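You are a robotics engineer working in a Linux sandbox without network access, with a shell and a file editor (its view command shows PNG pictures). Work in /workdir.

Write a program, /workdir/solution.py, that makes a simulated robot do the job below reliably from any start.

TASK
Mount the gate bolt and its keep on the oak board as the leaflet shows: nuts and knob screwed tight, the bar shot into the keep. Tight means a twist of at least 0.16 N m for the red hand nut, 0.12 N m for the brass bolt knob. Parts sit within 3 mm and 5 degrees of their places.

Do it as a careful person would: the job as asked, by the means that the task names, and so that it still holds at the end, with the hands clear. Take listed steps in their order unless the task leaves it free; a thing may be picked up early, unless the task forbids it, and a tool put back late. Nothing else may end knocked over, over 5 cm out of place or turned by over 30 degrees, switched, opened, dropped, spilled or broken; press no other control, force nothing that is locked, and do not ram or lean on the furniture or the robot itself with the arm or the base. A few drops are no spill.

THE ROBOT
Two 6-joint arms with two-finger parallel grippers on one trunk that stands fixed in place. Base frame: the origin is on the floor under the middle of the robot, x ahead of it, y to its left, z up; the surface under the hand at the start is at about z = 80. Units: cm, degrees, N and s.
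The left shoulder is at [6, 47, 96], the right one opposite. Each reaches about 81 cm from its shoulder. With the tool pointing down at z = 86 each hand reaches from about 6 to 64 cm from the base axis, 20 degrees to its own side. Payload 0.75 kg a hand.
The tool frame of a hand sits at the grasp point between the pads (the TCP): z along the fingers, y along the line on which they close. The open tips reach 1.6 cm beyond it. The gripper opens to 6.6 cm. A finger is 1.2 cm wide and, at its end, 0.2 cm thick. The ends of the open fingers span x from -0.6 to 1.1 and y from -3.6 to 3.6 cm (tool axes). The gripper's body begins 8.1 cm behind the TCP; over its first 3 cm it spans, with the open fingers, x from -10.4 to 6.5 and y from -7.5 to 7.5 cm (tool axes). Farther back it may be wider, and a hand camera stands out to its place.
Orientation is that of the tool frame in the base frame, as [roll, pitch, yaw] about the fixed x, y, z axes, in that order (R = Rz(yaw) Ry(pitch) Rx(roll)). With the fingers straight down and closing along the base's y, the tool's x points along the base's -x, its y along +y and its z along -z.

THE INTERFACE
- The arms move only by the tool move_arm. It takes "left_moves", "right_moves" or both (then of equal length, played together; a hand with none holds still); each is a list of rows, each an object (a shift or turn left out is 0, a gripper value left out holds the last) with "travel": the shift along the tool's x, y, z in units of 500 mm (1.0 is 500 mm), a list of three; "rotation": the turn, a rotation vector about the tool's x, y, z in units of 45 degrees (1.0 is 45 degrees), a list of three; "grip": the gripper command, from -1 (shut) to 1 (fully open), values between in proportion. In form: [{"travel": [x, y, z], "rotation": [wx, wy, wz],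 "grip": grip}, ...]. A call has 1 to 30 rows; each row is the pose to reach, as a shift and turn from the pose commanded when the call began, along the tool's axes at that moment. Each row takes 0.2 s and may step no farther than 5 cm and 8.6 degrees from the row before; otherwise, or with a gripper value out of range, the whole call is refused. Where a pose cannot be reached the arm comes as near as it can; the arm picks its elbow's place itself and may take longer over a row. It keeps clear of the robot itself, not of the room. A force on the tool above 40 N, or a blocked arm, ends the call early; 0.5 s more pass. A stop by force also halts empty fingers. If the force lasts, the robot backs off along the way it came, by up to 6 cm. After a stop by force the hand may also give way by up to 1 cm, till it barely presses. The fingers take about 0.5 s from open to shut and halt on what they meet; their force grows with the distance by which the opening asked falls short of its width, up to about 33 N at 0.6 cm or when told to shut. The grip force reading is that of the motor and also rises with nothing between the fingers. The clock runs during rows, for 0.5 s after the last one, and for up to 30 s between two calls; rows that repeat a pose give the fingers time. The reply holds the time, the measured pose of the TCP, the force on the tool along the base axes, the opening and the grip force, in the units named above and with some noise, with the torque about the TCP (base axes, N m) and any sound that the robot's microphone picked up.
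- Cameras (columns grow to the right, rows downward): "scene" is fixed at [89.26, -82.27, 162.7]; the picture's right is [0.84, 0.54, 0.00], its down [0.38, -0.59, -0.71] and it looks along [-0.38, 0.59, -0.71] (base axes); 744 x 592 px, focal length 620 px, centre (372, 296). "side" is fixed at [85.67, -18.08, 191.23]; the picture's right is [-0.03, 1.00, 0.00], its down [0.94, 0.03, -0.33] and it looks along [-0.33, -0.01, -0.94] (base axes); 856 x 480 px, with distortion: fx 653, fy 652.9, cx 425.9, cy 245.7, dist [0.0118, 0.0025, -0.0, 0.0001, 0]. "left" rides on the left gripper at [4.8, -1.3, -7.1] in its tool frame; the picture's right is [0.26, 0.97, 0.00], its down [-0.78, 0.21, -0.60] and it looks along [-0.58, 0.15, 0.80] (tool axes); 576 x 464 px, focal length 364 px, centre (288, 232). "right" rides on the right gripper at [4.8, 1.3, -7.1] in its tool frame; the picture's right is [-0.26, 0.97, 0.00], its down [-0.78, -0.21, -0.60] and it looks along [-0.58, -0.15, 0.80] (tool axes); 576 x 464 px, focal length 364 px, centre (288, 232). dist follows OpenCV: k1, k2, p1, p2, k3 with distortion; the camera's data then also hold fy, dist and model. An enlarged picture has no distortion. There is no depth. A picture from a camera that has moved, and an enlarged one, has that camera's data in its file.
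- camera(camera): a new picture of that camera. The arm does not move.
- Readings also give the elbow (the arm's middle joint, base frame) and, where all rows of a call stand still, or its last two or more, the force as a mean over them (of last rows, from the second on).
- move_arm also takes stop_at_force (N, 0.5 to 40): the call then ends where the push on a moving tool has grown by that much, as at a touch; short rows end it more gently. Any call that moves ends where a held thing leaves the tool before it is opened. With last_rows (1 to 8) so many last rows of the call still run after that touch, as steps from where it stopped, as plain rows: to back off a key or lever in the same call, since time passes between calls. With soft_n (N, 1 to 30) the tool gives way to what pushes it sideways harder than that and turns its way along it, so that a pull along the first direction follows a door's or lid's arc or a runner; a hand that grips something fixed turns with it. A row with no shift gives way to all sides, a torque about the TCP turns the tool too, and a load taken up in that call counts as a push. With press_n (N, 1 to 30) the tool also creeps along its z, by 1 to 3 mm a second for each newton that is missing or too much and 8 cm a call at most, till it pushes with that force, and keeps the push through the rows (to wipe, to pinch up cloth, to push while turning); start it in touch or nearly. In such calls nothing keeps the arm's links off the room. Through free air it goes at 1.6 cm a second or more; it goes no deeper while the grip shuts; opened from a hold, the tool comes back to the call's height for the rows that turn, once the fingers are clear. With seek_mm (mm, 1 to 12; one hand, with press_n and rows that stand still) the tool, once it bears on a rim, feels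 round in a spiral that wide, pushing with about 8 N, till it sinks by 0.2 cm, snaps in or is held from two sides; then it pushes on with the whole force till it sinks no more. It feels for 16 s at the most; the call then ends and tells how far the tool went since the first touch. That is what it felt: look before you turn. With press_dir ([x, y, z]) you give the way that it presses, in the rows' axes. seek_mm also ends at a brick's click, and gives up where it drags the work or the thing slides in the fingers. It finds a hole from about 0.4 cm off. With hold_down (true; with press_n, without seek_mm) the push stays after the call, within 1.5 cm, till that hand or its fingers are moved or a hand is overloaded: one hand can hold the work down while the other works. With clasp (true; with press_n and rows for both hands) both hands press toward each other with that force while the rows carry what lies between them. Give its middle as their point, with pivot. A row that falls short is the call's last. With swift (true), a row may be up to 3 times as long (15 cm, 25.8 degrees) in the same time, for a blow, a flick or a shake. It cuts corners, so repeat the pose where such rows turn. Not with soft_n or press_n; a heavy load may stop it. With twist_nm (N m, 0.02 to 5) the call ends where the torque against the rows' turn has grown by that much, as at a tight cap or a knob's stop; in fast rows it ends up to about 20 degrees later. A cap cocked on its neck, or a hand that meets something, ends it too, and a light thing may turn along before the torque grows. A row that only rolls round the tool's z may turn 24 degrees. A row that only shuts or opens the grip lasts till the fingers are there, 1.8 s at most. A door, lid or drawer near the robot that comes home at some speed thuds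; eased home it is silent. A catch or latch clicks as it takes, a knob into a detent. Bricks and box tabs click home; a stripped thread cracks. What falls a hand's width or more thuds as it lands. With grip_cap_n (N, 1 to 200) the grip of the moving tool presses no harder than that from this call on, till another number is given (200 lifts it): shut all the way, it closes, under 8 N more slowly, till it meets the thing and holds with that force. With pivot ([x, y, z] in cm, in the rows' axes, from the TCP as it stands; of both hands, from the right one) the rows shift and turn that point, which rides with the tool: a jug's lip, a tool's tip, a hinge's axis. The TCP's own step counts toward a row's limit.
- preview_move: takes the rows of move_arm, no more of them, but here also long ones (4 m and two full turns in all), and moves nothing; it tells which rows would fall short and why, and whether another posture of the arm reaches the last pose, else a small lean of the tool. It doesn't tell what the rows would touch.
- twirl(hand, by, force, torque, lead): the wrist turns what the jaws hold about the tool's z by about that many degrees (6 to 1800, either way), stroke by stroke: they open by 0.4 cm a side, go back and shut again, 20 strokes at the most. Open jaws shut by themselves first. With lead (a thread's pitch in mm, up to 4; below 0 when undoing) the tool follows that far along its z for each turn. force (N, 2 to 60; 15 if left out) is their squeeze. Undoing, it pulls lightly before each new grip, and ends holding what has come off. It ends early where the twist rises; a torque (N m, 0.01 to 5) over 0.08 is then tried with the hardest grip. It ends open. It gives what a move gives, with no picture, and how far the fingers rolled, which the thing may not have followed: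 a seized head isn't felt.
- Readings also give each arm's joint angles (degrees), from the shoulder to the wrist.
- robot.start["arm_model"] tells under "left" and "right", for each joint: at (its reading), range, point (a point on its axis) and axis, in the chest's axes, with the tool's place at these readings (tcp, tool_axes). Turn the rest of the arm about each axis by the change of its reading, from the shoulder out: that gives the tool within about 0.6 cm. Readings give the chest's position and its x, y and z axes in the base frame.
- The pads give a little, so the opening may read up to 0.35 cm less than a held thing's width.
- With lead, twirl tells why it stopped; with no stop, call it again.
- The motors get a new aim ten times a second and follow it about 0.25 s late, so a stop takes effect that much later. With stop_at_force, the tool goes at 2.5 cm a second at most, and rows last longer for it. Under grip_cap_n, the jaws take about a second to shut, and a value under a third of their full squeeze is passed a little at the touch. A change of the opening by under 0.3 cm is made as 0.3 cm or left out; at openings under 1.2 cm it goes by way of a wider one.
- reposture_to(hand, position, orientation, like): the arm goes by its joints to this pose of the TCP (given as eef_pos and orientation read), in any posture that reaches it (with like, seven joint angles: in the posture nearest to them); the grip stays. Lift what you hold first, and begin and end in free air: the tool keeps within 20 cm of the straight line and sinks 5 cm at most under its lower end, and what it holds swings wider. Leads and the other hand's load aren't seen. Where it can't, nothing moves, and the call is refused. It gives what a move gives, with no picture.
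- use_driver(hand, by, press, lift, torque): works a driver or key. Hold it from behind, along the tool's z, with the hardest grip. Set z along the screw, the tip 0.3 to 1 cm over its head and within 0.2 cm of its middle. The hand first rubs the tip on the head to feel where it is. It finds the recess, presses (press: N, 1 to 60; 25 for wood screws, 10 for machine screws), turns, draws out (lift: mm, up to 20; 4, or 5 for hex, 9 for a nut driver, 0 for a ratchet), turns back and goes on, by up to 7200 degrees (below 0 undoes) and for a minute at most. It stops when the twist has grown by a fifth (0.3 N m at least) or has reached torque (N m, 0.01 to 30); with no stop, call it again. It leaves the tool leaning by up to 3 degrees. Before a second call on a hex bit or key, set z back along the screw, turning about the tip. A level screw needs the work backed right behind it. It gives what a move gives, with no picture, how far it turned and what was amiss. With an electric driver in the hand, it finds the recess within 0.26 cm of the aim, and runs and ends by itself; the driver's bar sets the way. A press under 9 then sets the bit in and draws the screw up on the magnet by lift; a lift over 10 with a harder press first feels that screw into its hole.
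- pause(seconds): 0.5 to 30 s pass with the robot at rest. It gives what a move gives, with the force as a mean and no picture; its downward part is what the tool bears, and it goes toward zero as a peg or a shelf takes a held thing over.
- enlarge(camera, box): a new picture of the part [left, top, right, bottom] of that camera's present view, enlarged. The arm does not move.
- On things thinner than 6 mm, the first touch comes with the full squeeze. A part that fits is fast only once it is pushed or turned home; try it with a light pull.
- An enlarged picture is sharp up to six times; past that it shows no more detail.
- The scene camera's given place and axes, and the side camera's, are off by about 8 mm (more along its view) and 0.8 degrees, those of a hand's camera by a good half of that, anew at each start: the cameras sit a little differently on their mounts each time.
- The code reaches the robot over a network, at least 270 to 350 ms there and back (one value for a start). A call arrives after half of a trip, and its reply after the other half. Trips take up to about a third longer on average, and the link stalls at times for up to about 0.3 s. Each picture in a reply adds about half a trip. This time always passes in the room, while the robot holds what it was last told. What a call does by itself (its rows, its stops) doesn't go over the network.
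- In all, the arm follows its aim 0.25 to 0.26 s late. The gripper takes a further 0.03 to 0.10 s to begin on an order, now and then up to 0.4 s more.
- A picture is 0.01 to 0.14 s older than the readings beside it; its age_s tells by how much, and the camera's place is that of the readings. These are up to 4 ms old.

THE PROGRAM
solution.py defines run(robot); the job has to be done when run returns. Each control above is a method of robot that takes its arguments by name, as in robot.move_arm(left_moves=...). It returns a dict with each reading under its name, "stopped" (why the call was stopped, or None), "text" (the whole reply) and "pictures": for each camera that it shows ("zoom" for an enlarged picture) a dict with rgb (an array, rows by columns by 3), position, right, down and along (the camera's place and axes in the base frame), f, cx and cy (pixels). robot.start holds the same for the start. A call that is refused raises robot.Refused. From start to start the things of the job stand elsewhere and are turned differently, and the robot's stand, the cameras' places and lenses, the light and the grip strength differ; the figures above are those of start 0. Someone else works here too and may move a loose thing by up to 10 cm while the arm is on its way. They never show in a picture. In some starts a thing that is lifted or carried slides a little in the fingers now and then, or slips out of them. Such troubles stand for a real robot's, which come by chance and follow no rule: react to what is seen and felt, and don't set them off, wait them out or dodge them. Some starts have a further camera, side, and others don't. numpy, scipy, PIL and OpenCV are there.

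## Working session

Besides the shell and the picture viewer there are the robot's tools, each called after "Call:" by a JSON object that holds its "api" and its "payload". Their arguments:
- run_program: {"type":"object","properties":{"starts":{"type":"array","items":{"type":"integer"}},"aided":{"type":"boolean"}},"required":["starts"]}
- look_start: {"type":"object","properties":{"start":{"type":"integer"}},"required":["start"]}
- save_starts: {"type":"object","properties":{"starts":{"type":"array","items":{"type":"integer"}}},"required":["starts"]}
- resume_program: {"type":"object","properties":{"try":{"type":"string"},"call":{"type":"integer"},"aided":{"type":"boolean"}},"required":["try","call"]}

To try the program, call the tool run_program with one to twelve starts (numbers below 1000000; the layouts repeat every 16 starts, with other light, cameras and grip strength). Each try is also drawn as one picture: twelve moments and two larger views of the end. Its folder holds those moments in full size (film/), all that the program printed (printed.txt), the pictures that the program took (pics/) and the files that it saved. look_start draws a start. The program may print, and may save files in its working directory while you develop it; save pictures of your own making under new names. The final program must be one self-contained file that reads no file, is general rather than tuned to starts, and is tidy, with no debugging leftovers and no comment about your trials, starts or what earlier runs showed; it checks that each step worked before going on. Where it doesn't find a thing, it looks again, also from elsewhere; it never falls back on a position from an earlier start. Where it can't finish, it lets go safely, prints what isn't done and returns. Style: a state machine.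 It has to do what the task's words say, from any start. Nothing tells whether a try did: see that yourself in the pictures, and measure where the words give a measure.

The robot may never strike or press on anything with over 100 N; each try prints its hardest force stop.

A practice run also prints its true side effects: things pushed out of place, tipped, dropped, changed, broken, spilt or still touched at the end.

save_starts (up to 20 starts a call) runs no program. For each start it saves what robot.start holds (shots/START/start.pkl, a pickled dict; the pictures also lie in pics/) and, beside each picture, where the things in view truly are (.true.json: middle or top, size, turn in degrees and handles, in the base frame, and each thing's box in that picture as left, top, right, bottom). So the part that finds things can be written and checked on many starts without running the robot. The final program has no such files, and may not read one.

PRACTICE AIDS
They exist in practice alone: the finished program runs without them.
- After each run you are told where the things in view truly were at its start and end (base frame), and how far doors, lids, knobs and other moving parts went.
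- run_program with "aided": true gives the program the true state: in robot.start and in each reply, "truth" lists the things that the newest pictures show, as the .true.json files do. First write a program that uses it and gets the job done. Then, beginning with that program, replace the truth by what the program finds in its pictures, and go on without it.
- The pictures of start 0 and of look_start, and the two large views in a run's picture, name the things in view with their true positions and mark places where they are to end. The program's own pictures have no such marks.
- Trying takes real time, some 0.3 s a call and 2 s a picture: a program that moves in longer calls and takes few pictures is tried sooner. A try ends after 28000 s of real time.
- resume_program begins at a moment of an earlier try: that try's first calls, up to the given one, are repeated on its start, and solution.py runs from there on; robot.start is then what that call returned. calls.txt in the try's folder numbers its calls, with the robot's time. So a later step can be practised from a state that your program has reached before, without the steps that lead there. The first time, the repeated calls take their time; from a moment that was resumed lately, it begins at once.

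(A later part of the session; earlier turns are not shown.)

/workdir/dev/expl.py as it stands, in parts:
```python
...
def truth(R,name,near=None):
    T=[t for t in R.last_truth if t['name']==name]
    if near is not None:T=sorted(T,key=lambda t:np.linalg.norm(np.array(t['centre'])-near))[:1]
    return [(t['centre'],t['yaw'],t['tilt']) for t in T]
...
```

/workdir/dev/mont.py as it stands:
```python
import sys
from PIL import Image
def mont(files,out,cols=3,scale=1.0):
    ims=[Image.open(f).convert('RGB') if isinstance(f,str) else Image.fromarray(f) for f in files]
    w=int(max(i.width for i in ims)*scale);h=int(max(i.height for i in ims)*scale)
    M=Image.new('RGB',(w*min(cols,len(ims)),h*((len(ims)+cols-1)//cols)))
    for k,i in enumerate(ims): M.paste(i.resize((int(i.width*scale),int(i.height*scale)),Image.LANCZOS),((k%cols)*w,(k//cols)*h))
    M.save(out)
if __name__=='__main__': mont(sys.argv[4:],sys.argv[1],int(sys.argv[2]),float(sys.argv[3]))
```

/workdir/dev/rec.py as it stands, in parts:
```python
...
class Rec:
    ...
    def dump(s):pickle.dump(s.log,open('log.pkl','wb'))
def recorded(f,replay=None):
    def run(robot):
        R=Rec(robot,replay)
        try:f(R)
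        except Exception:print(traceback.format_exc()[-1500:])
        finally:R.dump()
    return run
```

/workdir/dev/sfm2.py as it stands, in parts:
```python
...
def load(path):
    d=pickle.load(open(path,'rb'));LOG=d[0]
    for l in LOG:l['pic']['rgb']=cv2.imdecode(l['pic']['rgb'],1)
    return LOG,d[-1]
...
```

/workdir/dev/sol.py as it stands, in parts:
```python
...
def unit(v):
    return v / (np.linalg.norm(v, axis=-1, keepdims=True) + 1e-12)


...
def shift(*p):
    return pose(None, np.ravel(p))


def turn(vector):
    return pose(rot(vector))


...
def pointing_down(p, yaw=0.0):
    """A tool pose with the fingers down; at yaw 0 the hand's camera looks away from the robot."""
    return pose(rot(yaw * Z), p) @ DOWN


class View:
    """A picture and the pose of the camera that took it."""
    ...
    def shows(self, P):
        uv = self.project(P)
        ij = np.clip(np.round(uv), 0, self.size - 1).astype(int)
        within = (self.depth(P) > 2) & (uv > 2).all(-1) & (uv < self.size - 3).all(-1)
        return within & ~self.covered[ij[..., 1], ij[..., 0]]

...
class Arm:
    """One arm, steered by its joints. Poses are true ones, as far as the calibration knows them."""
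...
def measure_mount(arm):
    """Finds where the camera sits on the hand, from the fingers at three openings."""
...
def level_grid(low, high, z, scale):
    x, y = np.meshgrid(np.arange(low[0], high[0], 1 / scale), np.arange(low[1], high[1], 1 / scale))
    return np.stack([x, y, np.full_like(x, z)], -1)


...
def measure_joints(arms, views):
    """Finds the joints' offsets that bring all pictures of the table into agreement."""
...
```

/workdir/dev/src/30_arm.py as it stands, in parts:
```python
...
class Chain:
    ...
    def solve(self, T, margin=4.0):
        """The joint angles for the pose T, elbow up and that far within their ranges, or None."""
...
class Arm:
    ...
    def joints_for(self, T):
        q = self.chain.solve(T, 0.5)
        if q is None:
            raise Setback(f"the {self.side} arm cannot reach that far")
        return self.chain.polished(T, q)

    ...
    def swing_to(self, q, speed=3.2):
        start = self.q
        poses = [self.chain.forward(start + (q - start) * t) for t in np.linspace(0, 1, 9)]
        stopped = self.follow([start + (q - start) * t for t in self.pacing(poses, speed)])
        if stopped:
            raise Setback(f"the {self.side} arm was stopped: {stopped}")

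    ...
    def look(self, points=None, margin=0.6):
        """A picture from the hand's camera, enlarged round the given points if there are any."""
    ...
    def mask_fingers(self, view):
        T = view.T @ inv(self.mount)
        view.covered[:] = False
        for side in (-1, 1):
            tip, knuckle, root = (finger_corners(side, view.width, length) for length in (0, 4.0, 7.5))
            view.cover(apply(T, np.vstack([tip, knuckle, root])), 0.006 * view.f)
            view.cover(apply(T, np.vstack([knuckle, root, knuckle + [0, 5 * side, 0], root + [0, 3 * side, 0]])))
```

Call:
{"api": "resume_program", "payload": {"try": "012_start17", "call": 102, "aided": true}}

```text
start 17: the program ran to its end; ended at 283 s after 34 calls; force stops 0; side effects: none; picture: runs/014_start17/film.png
truly, at the start (base frame, cm): bolt plate middle [36.4, 18.7, 82.7], turned -153.0 degrees; bolt keep middle [41.5, -8.7, 81.5], turned 2.0 degrees; square steel bar middle [27.0, 12.5, 82.3], turned -90.0 degrees; red hand nut middle [32.4, 4.6, 82.3], turned 17.0 degrees; red hand nut middle [20.4, -3.4, 81.4], turned 113.0 degrees; red hand nut middle [29.7, -4.8, 82.3], turned -20.0 degrees; brass bolt knob middle [27.0, -15.6, 81.2], turned -15.0 degrees; oak sample board middle [35.0, -25.0, 82.4], turned -90.0 degrees; gate bolt parts board middle [32.0, 5.5, 80.9], turned -90.0 degrees; twenty-two millimetre spanner middle [48.8, -13.9, 80.4], turned -88.0 degrees; twenty-four millimetre spanner middle [49.6, -41.5, 80.5], turned 91.0 degrees; blue padlock shackle middle [57.5, 12.5, 80.6], slid to 0.95 (shut 0.0, open 0.9); small padlock shackle middle [64.6, -23.2, 85.2], slid to 0.8 (shut 0.0, open 0.8); small padlock middle [64.6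, -23.2, 81.6], turned 145.0 degrees; blue padlock middle [61.3, 14.2, 80.9], turned -65.0 degrees
truly, at the end (base frame, cm): bolt plate middle [36.4, 18.7, 82.7], turned -153.0 degrees; bolt keep middle [41.5, -8.7, 81.5], turned 2.0 degrees; square steel bar middle [27.0, 12.5, 82.3], turned -90.0 degrees; red hand nut middle [32.4, 4.6, 82.3], turned 17.0 degrees; red hand nut middle [37.2, -22.0, 85.3], turned 118.0 degrees; red hand nut middle [29.7, -4.8, 82.3], turned -20.0 degrees; brass bolt knob middle [27.0, -15.6, 81.2], turned -15.0 degrees; oak sample board middle [34.5, -24.4, 82.4], turned -104.0 degrees; twenty-two millimetre spanner middle [48.8, -13.9, 80.4], turned -88.0 degrees; twenty-four millimetre spanner middle [49.6, -41.5, 80.5], turned 91.0 degrees; small padlock shackle middle [64.6, -23.2, 85.2], slid to 0.8 (shut 0.0, open 0.8); small padlock middle [64.6, -23.2, 81.6], turned 145.0 degrees; gate bolt parts board middle [32.0, 5.5, 80.9], turned -90.0 degrees; seventeen millimetre spanner middle [72.1, -14.3, 80.3], turned -109.0 degrees; big padlock shackle middle [66.2, -48.4, 86.2], slid to 1.05 (shut 0.0, open 1.1); big padlock middle [66.3, -48.5, 81.9], turned -82.0 degrees
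truly, parts that move: blue padlock shackle slides from 0 (shut) to 9 (open) mm: 9.5 at the start, 9.5 to 9.5 on the way, 9.5 at the end; small padlock shackle slides from 0 (shut) to 8 (open) mm: 8 at the start, 8 to 8 on the way, 8 at the end; big padlock shackle slides from 0 (shut) to 11 (open) mm: 10.5 at the start, 10.5 to 10.5 on the way, 10.5 at the end
3 -0.08  4.22] [2.9 2.1 0. ] 0.04 2.23 33.1 []
turn 236 roll -95.5 lag 0.2 [-0.33 -0.01  4.19] [-3.8 -2.7  0.7] 0.02 2.23 32.5 []
turn 240 roll -40.9 lag 0.28 [-0.41  0.34  4.19] [-1.6 -2.2  4.2] 0.01 2.23 32.8 []
turn 244 roll 14.0 lag -0.18 [-0.25  0.54  4.14] [0.5 0.  4.3] 0.0 2.23 32.8 []
turn 249 roll 68.8 lag -0.06 [0.05 0.48 4.14] [ 3.   1.5 -0.2] 0.05 2.23 32.8 []
   [112] move_arm stopped: stopped in row 3 (right hand): the torque grew by the amount asked; the commanded pose is now the measured one
turn 250 roll 71.2 lag 0.0 [0.07 0.45 4.12] [-2.9 -2.   0.2] -0.07 2.23 32.9 []
    [ 0.27  0.03  3.73  0.61 -1.05] 0.75 [([37.2, -22.0, 85.3], 130.0, 0)] [([34.7, -24.5, 82.4], -101.0, 0)]
more 252 roll 71.2 lag 1.88 [0.06 0.46 4.11] [4.3 3.  5.2] 0.11 2.23 33.1 []
more 253 roll 71.2 lag 2.1 [0.07 0.45 4.11] [0.6 1.7 1.5] 0.18 2.23 32.9 []
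more 255 roll 71.2 lag 2.09 [0.07 0.45 4.11] [1.3 0.8 0.6] 0.14 2.23 33.5 []
more 256 roll 71.2 lag 2.09 [0.07 0.45 4.11] [2.2 1.7 0.2] 0.11 2.23 32.4 []
    [ 0.27  0.03  3.73  0.67 -1.02] 0.74 [([37.2, -22.0, 85.3], 130.0, 0)] [([34.7, -24.5, 82.4], -101.0, 0)]
more 258 roll 71.2 lag 1.98 [0.07 0.45 4.11] [-1.3 -2.1  0.8] 0.12 2.23 33.4 []
more 259 roll 71.2 lag 2.09 [0.07 0.45 4.11] [1.6 1.  0.9] 0.1 2.23 32.9 []
more 260 roll 71.2 lag 2.09 [0.07 0.45 4.11] [1.5 2.1 0.4] 0.09 2.23 32.8 []
more 262 roll 71.2 lag 2.09 [0.07 0.45 4.11] [2.8 2.  0.8] 0.11 2.23 32.7 []
    [ 0.27  0.02  3.73  0.67 -0.8 ] 0.74 [([37.2, -22.0, 85.3], 130.0, 0)] [([34.7, -24.5, 82.4], -101.0, 0)]
more 264 roll 73.4 lag 2.77 [0.07 0.45 4.12] [ 5.7  4.3 -0.4] 0.24 2.23 33.2 []
more 266 roll 75.6 lag 2.87 [0.09 0.44 4.12] [ 7.3  4.5 -0.5] 0.24 2.23 32.2 []
more 268 roll 78.0 lag 2.75 [0.1  0.43 4.12] [ 7.   4.3 -0.3] 0.2 2.23 33.0 []
more 270 roll 80.3 lag 2.76 [0.11 0.41 4.12] [ 6.1  4.4 -0.3] 0.26 2.23 32.9 []
    [ 0.27  0.03  3.74  0.71 -1.04] 0.74 [([37.2, -22.0, 85.3], 121.0, 0)] [([34.7, -24.5, 82.4], -101.0, 0)]
more 272 roll 81.8 lag 3.44 [0.11 0.41 4.12] [6.7 4.8 0.8] 0.36 2.23 32.6 []
more 274 roll 83.2 lag 3.69 [0.14 0.38 4.15] [6.8 5.1 0.5] 0.41 2.23 32.7 []
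more 276 roll 84.8 lag 3.56 [0.15 0.36 4.15] [ 7.1  4.6 -0.2] 0.46 2.25 33.3 []
more 278 roll 86.1 lag 3.76 [0.16 0.33 4.15] [5.5 5.7 0. ] 0.44 2.25 33.0 []
    [ 0.28  0.02  3.73  0.23 -0.88] 0.75 [([37.2, -22.0, 85.3], 119.0, 0)] [([34.5, -24.5, 82.4], -103.0, 0)]
    [ 0.24  0.27  3.65  1.57 -0.97] 0.09 [([37.2, -22.0, 85.3], 118.0, 0)] [([34.5, -24.4, 82.4], -104.0, 0)]
```

```bash
cd /workdir && tail -n 42 runs/014_start17/printed.txt | head -n 22; cat dev/pics.py dev/viz.py dev/build.sh; ls runs; ls shots | head -40
```

```text
    [-0.13  0.05  3.71 -1.67 -0.98] 0.79 [([37.0, -22.0, 85.9], -7.0, 0)] [([35.0, -25.0, 82.4], -90.0, 0)]
turn 159 roll 149.9 lag 0.28 [-0.24  0.09  4.53] [-1.3  0.1 -0.2] 0.04 2.29 8.9 []
turn 170 roll 149.6 lag 0.35 [-0.29  0.21  4.46] [0.7 1.  0.3] 0.08 2.29 8.9 []
turn 181 roll 149.6 lag 0.45 [-0.24  0.19  4.36] [3.3 1.7 4.1] 0.0 2.29 9.5 []
back 187 roll -149.6 lag -0.3 [-0.21  0.2   4.37] [-4.7 -3.1  0.5] -0.01 2.29 9.4 []
    [ 0.01  0.05  3.68 -1.63 -1.11] 0.8 [([37.2, -21.9, 85.6], 172.0, 0)] [([35.2, -24.8, 82.4], -91.0, 0)]
turn 192 roll 149.8 lag 0.29 [-0.24  0.19  4.32] [-0.5  0.1 -0.4] 0.03 2.29 9.0 []
turn 203 roll 149.4 lag 0.49 [-0.22  0.22  4.21] [-1.8 -1.1  0.5] 0.07 2.29 9.5 []
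turn 214 roll 149.1 lag 0.56 [-0.21  0.2   4.16] [-1.8 -2.1  0.5] 0.0 2.29 9.2 []
back 220 roll -150.1 lag -0.24 [-0.2   0.17  4.09] [0.9 0.4 2. ] 0.03 2.29 9.2 []
    [ 0.09  0.04  3.62 -1.54 -1.02] 0.8 [([37.2, -21.9, 85.4], -8.0, 0)] [([35.2, -24.8, 82.4], -91.0, 0)]
    [ 0.36 -0.07  3.71 -1.11 -1.1 ] 0.75 [([37.2, -21.9, 85.4], -8.0, 0)] [([35.2, -24.8, 82.4], -91.0, 0)]
    [ 0.37  0.05  3.75 -1.46 -1.26] 0.77 [([37.2, -22.0, 85.4], -8.0, 0)] [([35.2, -24.9, 82.4], -91.0, 0)]
grip 231 roll -150.7 lag 0.42 [ 0.03 -0.08  4.22] [2.9 2.1 0. ] 0.04 2.23 33.1 []
turn 236 roll -95.5 lag 0.2 [-0.33 -0.01  4.19] [-3.8 -2.7  0.7] 0.02 2.23 32.5 []
turn 240 roll -40.9 lag 0.28 [-0.41  0.34  4.19] [-1.6 -2.2  4.2] 0.01 2.23 32.8 []
turn 244 roll 14.0 lag -0.18 [-0.25  0.54  4.14] [0.5 0.  4.3] 0.0 2.23 32.8 []
turn 249 roll 68.8 lag -0.06 [0.05 0.48 4.14] [ 3.   1.5 -0.2] 0.05 2.23 32.8 []
   [112] move_arm stopped: stopped in row 3 (right hand): the torque grew by the amount asked; the commanded pose is now the measured one
turn 250 roll 71.2 lag 0.0 [0.07 0.45 4.12] [-2.9 -2.   0.2] -0.07 2.23 32.9 []
    [ 0.27  0.03  3.73  0.61 -1.05] 0.75 [([37.2, -22.0, 85.3], 130.0, 0)] [([34.7, -24.5, 82.4], -101.0, 0)]
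more 252 roll 71.2 lag 1.88 [0.06 0.46 4.11] [4.3 3.  5.2] 0.11 2.23 33.1 []
import sys;sys.path.insert(0,'/workdir/dev')
from expl import *
from mont import mont
from viz import *
ims=[]
L=pickle.load(open(f'runs/{sys.argv[1]}/log.pkl','rb'))
for i,(n,kw,r,t) in enumerate(L):
    if n in('camera','enlarge') and int(sys.argv[2])<=i<=int(sys.argv[3]):
        p=list(unpack(r)['pictures'].values())[0];ims.append(label(p['rgb'],f'{i} {t}'))
mont(ims[:20],'/tmp/a.png',5,.6)
import numpy as np,cv2
def overlay(view,items,edge_points,crop=True,size=560,gamma=.7):
    pts=[edge_points(s,T,view) for s,T in items]
    uv=np.vstack([p[1] for p in pts]);kind=np.concatenate([p[3] for p in pts])
    if crop and len(uv):
        c=(uv.min(0)+uv.max(0))/2;h=(uv.max(0)-uv.min(0)).max()/2*1.12+6
    else: c=view.size/2;h=view.size.max()/2
    k=size/2/h
    M=np.array([[k,0,size/2-k*c[0]],[0,k,size/2-k*c[1]]])
    im=cv2.warpAffine((255*(view.rgb/255.)**gamma).astype('u1'),M,(size,size),flags=cv2.INTER_CUBIC)
    if view.covered is not None:
        m=cv2.warpAffine(view.covered.astype('u1'),M,(size,size));im[cv2.morphologyEx(m,cv2.MORPH_GRADIENT,np.ones((2,2)))>0]=(255,0,255)
    for p,kd in zip(uv,kind):
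        q=M@[*p,1];cv2.circle(im,(int(q[0]*16),int(q[1]*16)),20,(0,255,0) if kd else (0,80,255),-1,cv2.LINE_AA,4)
    return im
def label(im,t):
    cv2.putText(im,t,(3,16),0,.5,(0,0,0),3);cv2.putText(im,t,(3,16),0,.5,(255,255,255),1);return im
cd /workdir/dev; cat src/*.py > sol.py; python -c "import sol"
002_start1
003_start2
004_start0
005_start0
005_start4
006_start0
007_start16
007_start17
007_start18
007_start19
008_start17
008_start20
008_start29
009_start17
010_start17
011_start17
011_start29
012_start17
013_start17
014_start17
0
1
10
11
12
13
14
15
2
3
4
5
6
7
8
9
```

View /workdir/start0/pics/000_scene.png

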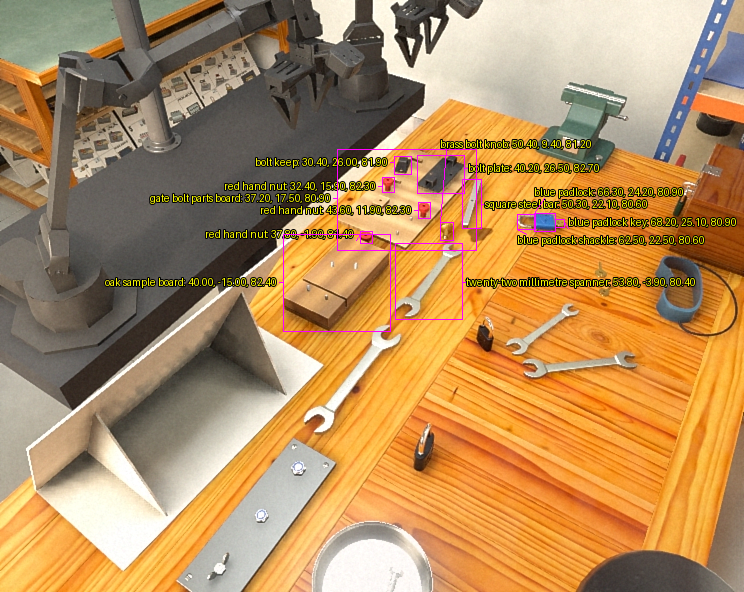

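```bash
cd /workdir && python dev/pics.py 011_start17 0 40 && cat dev/mont.py && python -c "
import pickle
s=pickle.load(open('shots/0/start.pkl','rb'));print(s['arm_model']['right']['range'])
for n in range(16):
    T=pickle.load(open(f'shots/{n}/truth.pkl','rb'))
    if n==0:print(T[0] if isinstance(T,list) else T.keys())
"
```

```text
import sys
from PIL import Image
def mont(files,out,cols=3,scale=1.0):
    ims=[Image.open(f).convert('RGB') if isinstance(f,str) else Image.fromarray(f) for f in files]
    w=int(max(i.width for i in ims)*scale);h=int(max(i.height for i in ims)*scale)
    M=Image.new('RGB',(w*min(cols,len(ims)),h*((len(ims)+cols-1)//cols)))
    for k,i in enumerate(ims): M.paste(i.resize((int(i.width*scale),int(i.height*scale)),Image.LANCZOS),((k%cols)*w,(k//cols)*h))
    M.save(out)
if __name__=='__main__': mont(sys.argv[4:],sys.argv[1],int(sys.argv[2]),float(sys.argv[3]))
[[-175.0, 175.0], [-104.0, 70.0], [0.0, 0.0], [2.0, 178.0], [-175.0, 175.0], [-105.0, 126.0], [-175.0, 175.0]]
{'name': 'bolt plate', 'centre': [40.2, 26.5, 82.7], 'size': [13.0, 5.8, 2.0], 'yaw': -90.0, 'tilt': 0, 'foot_top_z': [81.7, 83.7], 'box': [220, 49, 366, 141]}
```

View /tmp/a.png

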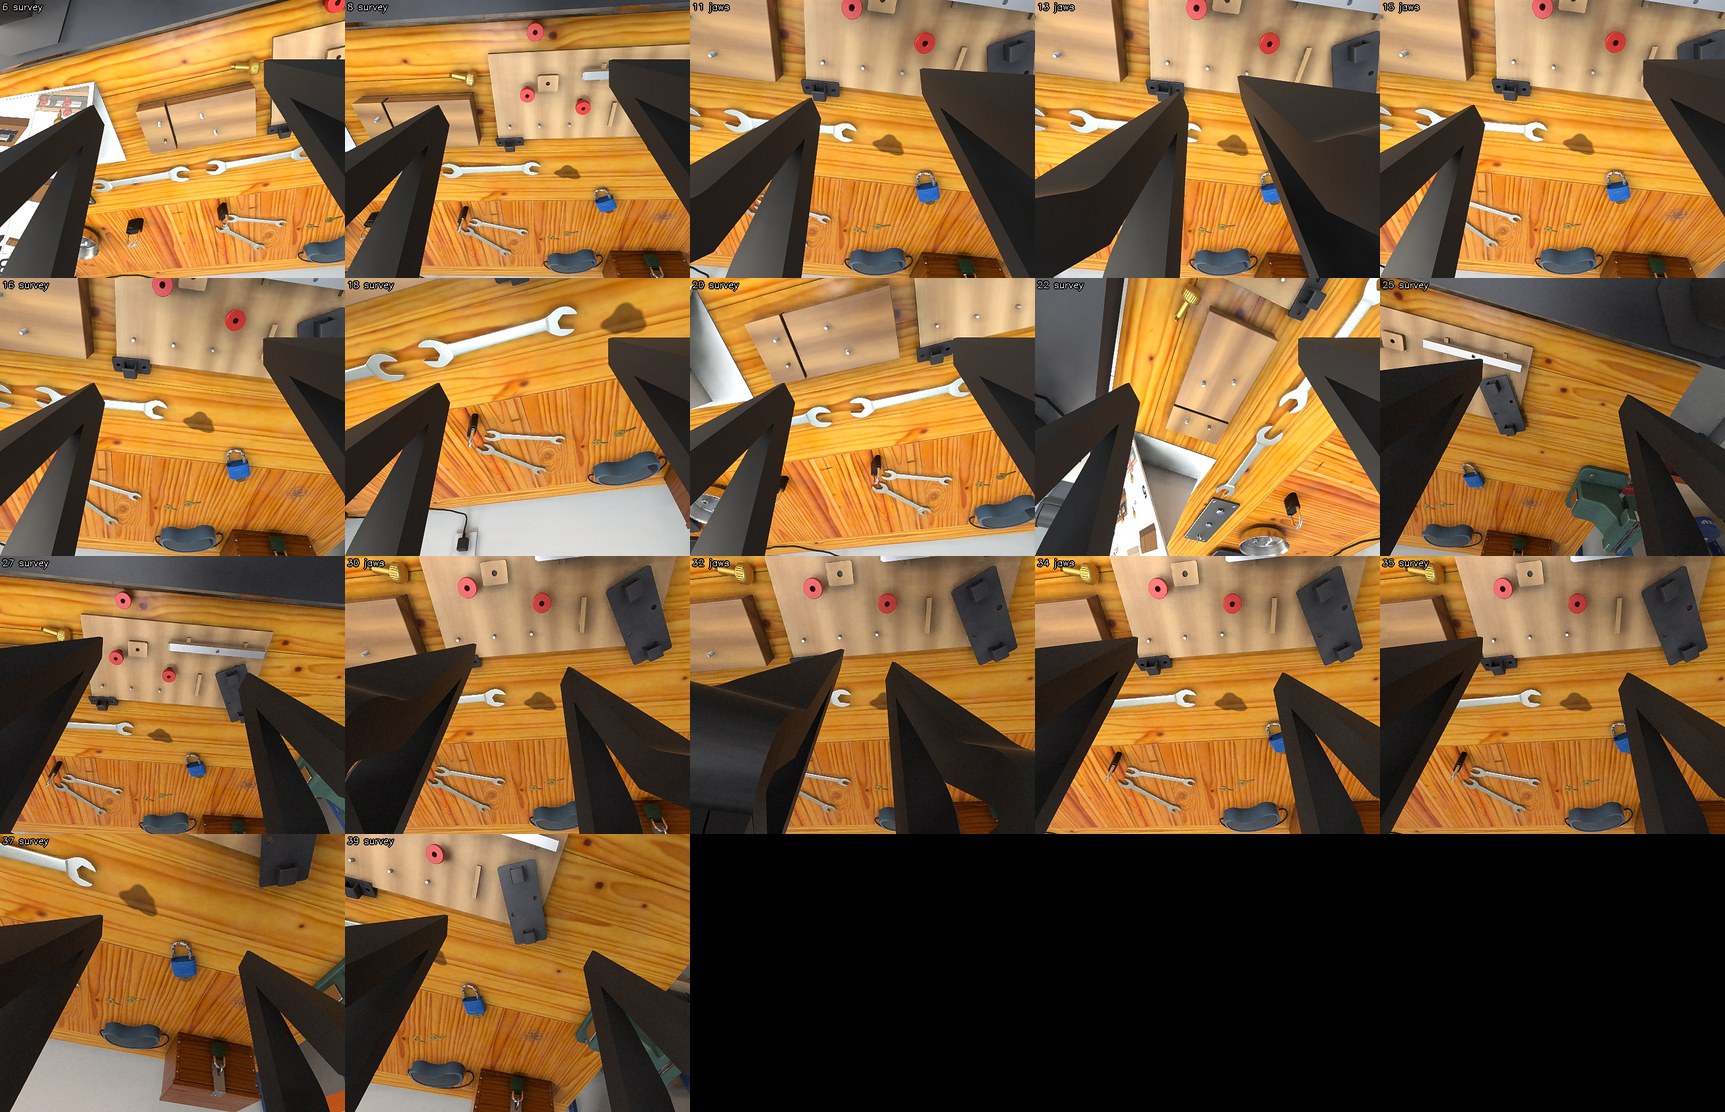

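```bash
cd /workdir && cp solution.py /tmp/exp2.py && cat > /tmp/cov.py <<'E'
import sys;sys.path.insert(0,'/workdir/dev')
from expl import *
from mont import mont
s=pickle.load(open('shots/0/start.pkl','rb'))
class Rb:start=s
g=level_grid((12,-50),(70,50),81.5,4)
def cover(poses):
    n=np.zeros(g.shape[:2])
    for side in('right','left'):
        a=Arm(Rb,side)
        for (x,y,z,yaw,lean) in poses[side]:
            T=shift(x,y*a.sign,z)@turn(-lean*Y)@pointing_down((0,0,0),yaw*a.sign)
            if a.chain.solve(T) is None:print('unreachable',side,x,y)
            v=View(s['pictures'][side]);v.T=T@a.mount;v.width=6.6;a.mask_fingers(v)
            d=unit(v.T[:3,3]-g)[...,2]
            n+=v.shows(g)&(d>.72)
    return n
c=((17,24,112,0,0),(18,4,111,-10,0),(31,2,107,-20,0),(40,8,105,0,12),(31,17,110,0,0),(30,12,107,55,0))
n1=cover(dict(right=c,left=c+((40,32,106,0,12),(28,36,110,0,0))))
c2=((17,25,112,0,0),(18,4,111,-10,0),(30,2,109,-20,0),(41,5,107,-10,5),(42,22,110,0,5),(29,20,111,0,0),(30,12,108,55,0))
n2=cover(dict(right=c2,left=c2[:-1]+((38,36,110,10,0),(24,36,112,30,0))))
ims=[]
for n in(n1,n2):
    im=cv2.applyColorMap((np.clip(n,0,6)*42).astype('u1'),cv2.COLORMAP_VIRIDIS)[...,::-1].copy()
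    for k in range(16):
        for t in pickle.load(open(f'shots/{k}/truth.pkl','rb')):
            if t['name'] in('bolt plate','bolt keep','square steel bar','red hand nut','brass bolt knob','oak sample board'):
                cv2.circle(im,(int((t['centre'][0]-12)*4),int((t['centre'][1]+50)*4)),2,(255,0,0) if t['name'][0]!='o' else (255,255,255),-1)
    ims.append(im)
mont(ims,'/tmp/a.png',2,2)
for k in range(16):
    T=pickle.load(open(f'shots/{k}/truth.pkl','rb'))
    print(k,[(t['centre'],t['size'],t['yaw']) for t in T if 'leaflet' in t['name'] or t['name'][:3]=='oak'])
E
python /tmp/cov.py
```

```text
unreachable right 30 2
unreachable right 41 5
unreachable left 30 2
unreachable left 41 5
0 [([40.0, -15.0, 82.4], [21.0, 10.0, 4.8], -90.0)]
1 [([35.0, -25.0, 82.4], [21.0, 10.0, 4.8], -90.0)]
2 [([45.0, -10.0, 82.4], [21.0, 10.0, 4.8], -90.0)]
3 [([40.0, -25.0, 82.4], [21.0, 10.0, 4.8], -90.0)]
4 [([45.0, -30.0, 82.4], [21.0, 10.0, 4.8], -90.0)]
5 [([40.0, -30.0, 82.4], [21.0, 10.0, 4.8], -90.0)]
6 [([45.0, -15.0, 82.4], [21.0, 10.0, 4.8], -90.0)]
7 [([33.5, -49.6, 93.3], [42.0, 19.3, 26.5], -95.0), ([35.0, -10.0, 82.4], [21.0, 10.0, 4.8], -90.0)]
8 [([50.0, -25.0, 82.4], [21.0, 10.0, 4.8], -90.0)]
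9 [([35.0, -15.0, 82.4], [21.0, 10.0, 4.8], -90.0)]
10 [([35.0, -15.0, 82.4], [21.0, 10.0, 4.8], -90.0)]
11 [([40.0, -20.0, 82.4], [21.0, 10.0, 4.8], -90.0)]
12 [([45.0, -10.0, 82.4], [21.0, 10.0, 4.8], -90.0), ([42.1, -44.0, 93.3], [42.0, 19.3, 26.5], -94.0)]
13 [([45.0, -25.0, 82.4], [21.0, 10.0, 4.8], -90.0)]
14 [([45.0, -30.0, 82.4], [21.0, 10.0, 4.8], -90.0)]
15 [([40.0, -15.0, 82.4], [21.0, 10.0, 4.8], -90.0)]
```

View /tmp/a.png

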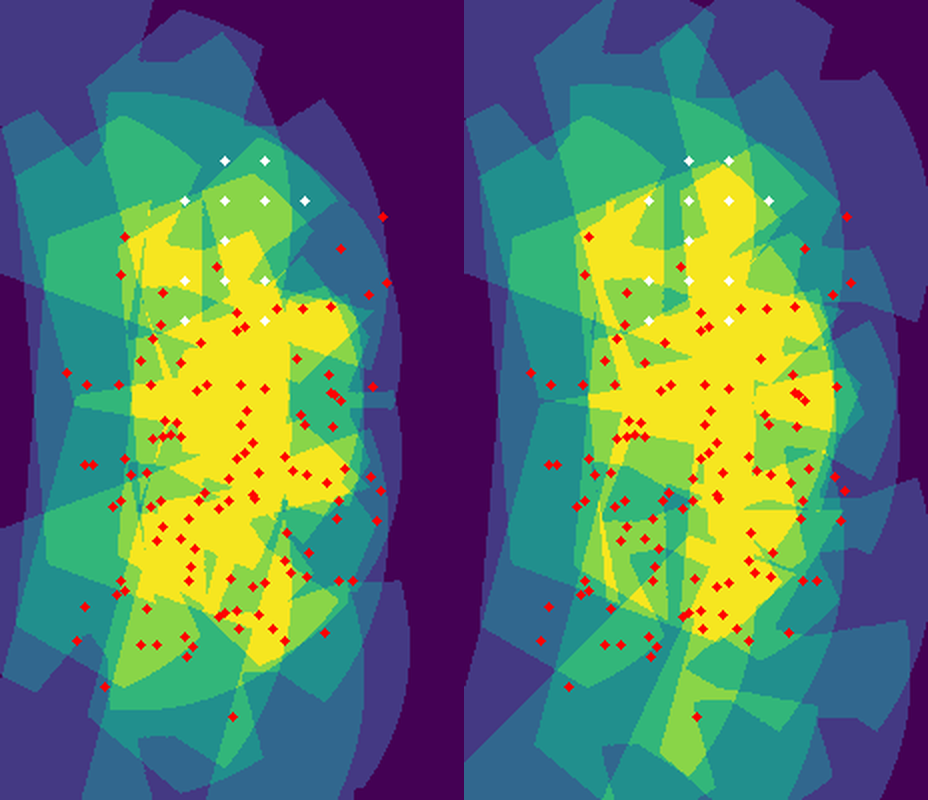

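```bash
cd /workdir && cat > solution.py <<'E'
import sys;sys.path.insert(0,'/workdir/dev')
from expl import *
def job(R):
    arms=[Arm(R,s) for s in ('right','left')];views=[]
    for a in arms:
        a.swing_to(a.joints_for(pointing_down([a.T[0,3],a.T[1,3],max(a.T[2,3],111)])));a.swing_to(a.joints_for(pointing_down([15,a.sign*30,113])))
    for a in arms:
        R.tag='survey'
        P=((17,24,112,0,0),(18,4,111,-10,0),(31,2,107,-20,0),(30,12,107,55,0),(40,8,105,0,12),(42,22,110,0,8),(30,18,111,0,0))+(((40,35,110,0,8),(26,36,112,20,0)) if a.sign>0 else ())
        for i,(x,y,z,yaw,lean) in enumerate(P):
            a.swing_to(a.joints_for(shift(x,y*a.sign,z)@turn(-lean*Y)@pointing_down((0,0,0),yaw*a.sign)))
            if i==2:R.tag='jaws';print('mount',measure_mount(a));R.tag='survey'
            views.append(a.look())
        a.swing_to(a.joints_for(pointing_down([15,a.sign*30,113])))
    print('matches',measure_joints(arms,views))
    R.tag='scene';R.camera(camera='scene');R.enlarge(camera='scene',box=[0,230,400,592])
    pickle.dump(dict(off=[a.offsets for a in arms],mount=[a.mount for a in arms],views=[(v.T,v.arm.side,v.width) for v in views]),open('cal.pkl','wb'))
run=recorded(job)
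E
python - <<'E'
import sys;sys.path.insert(0,'/workdir/dev')
from expl import *
s=pickle.load(open('/workdir/shots/0/start.pkl','rb'))
class Rb:start=s
a=Arm(Rb,'left')
for (x,y,z,yaw,lean) in ((17,24,112,0,0),(18,4,111,-10,0),(31,2,107,-20,0),(30,12,107,55,0),(40,8,105,0,12),(42,22,110,0,8),(30,18,111,0,0),(40,35,110,0,8),(26,36,112,20,0)):
    print(a.chain.solve(shift(x,y*a.sign,z)@turn(-lean*Y)@pointing_down((0,0,0),yaw*a.sign)))
E
```

```text
[ 64.45 -18.69  97.86   0.03 100.84  64.43]
[ 74.41  20.29  52.46   0.03 107.26  64.39]
[ 60.95  40.35  26.15   0.03 113.52  40.93]
[ 55.57  13.06  71.03   0.03  95.89 110.55]
[52.57 28.43 52.   -9.48 92.2  51.57]
[36.96 12.1  66.97 -4.79 94.53 36.29]
[ 50.39   4.21  75.26   0.03 100.55  50.37]
[21.02 -4.41 87.9  -2.85 89.07 20.86]
[ 28.81 -23.62 101.9    0.03 101.74  48.79]
```

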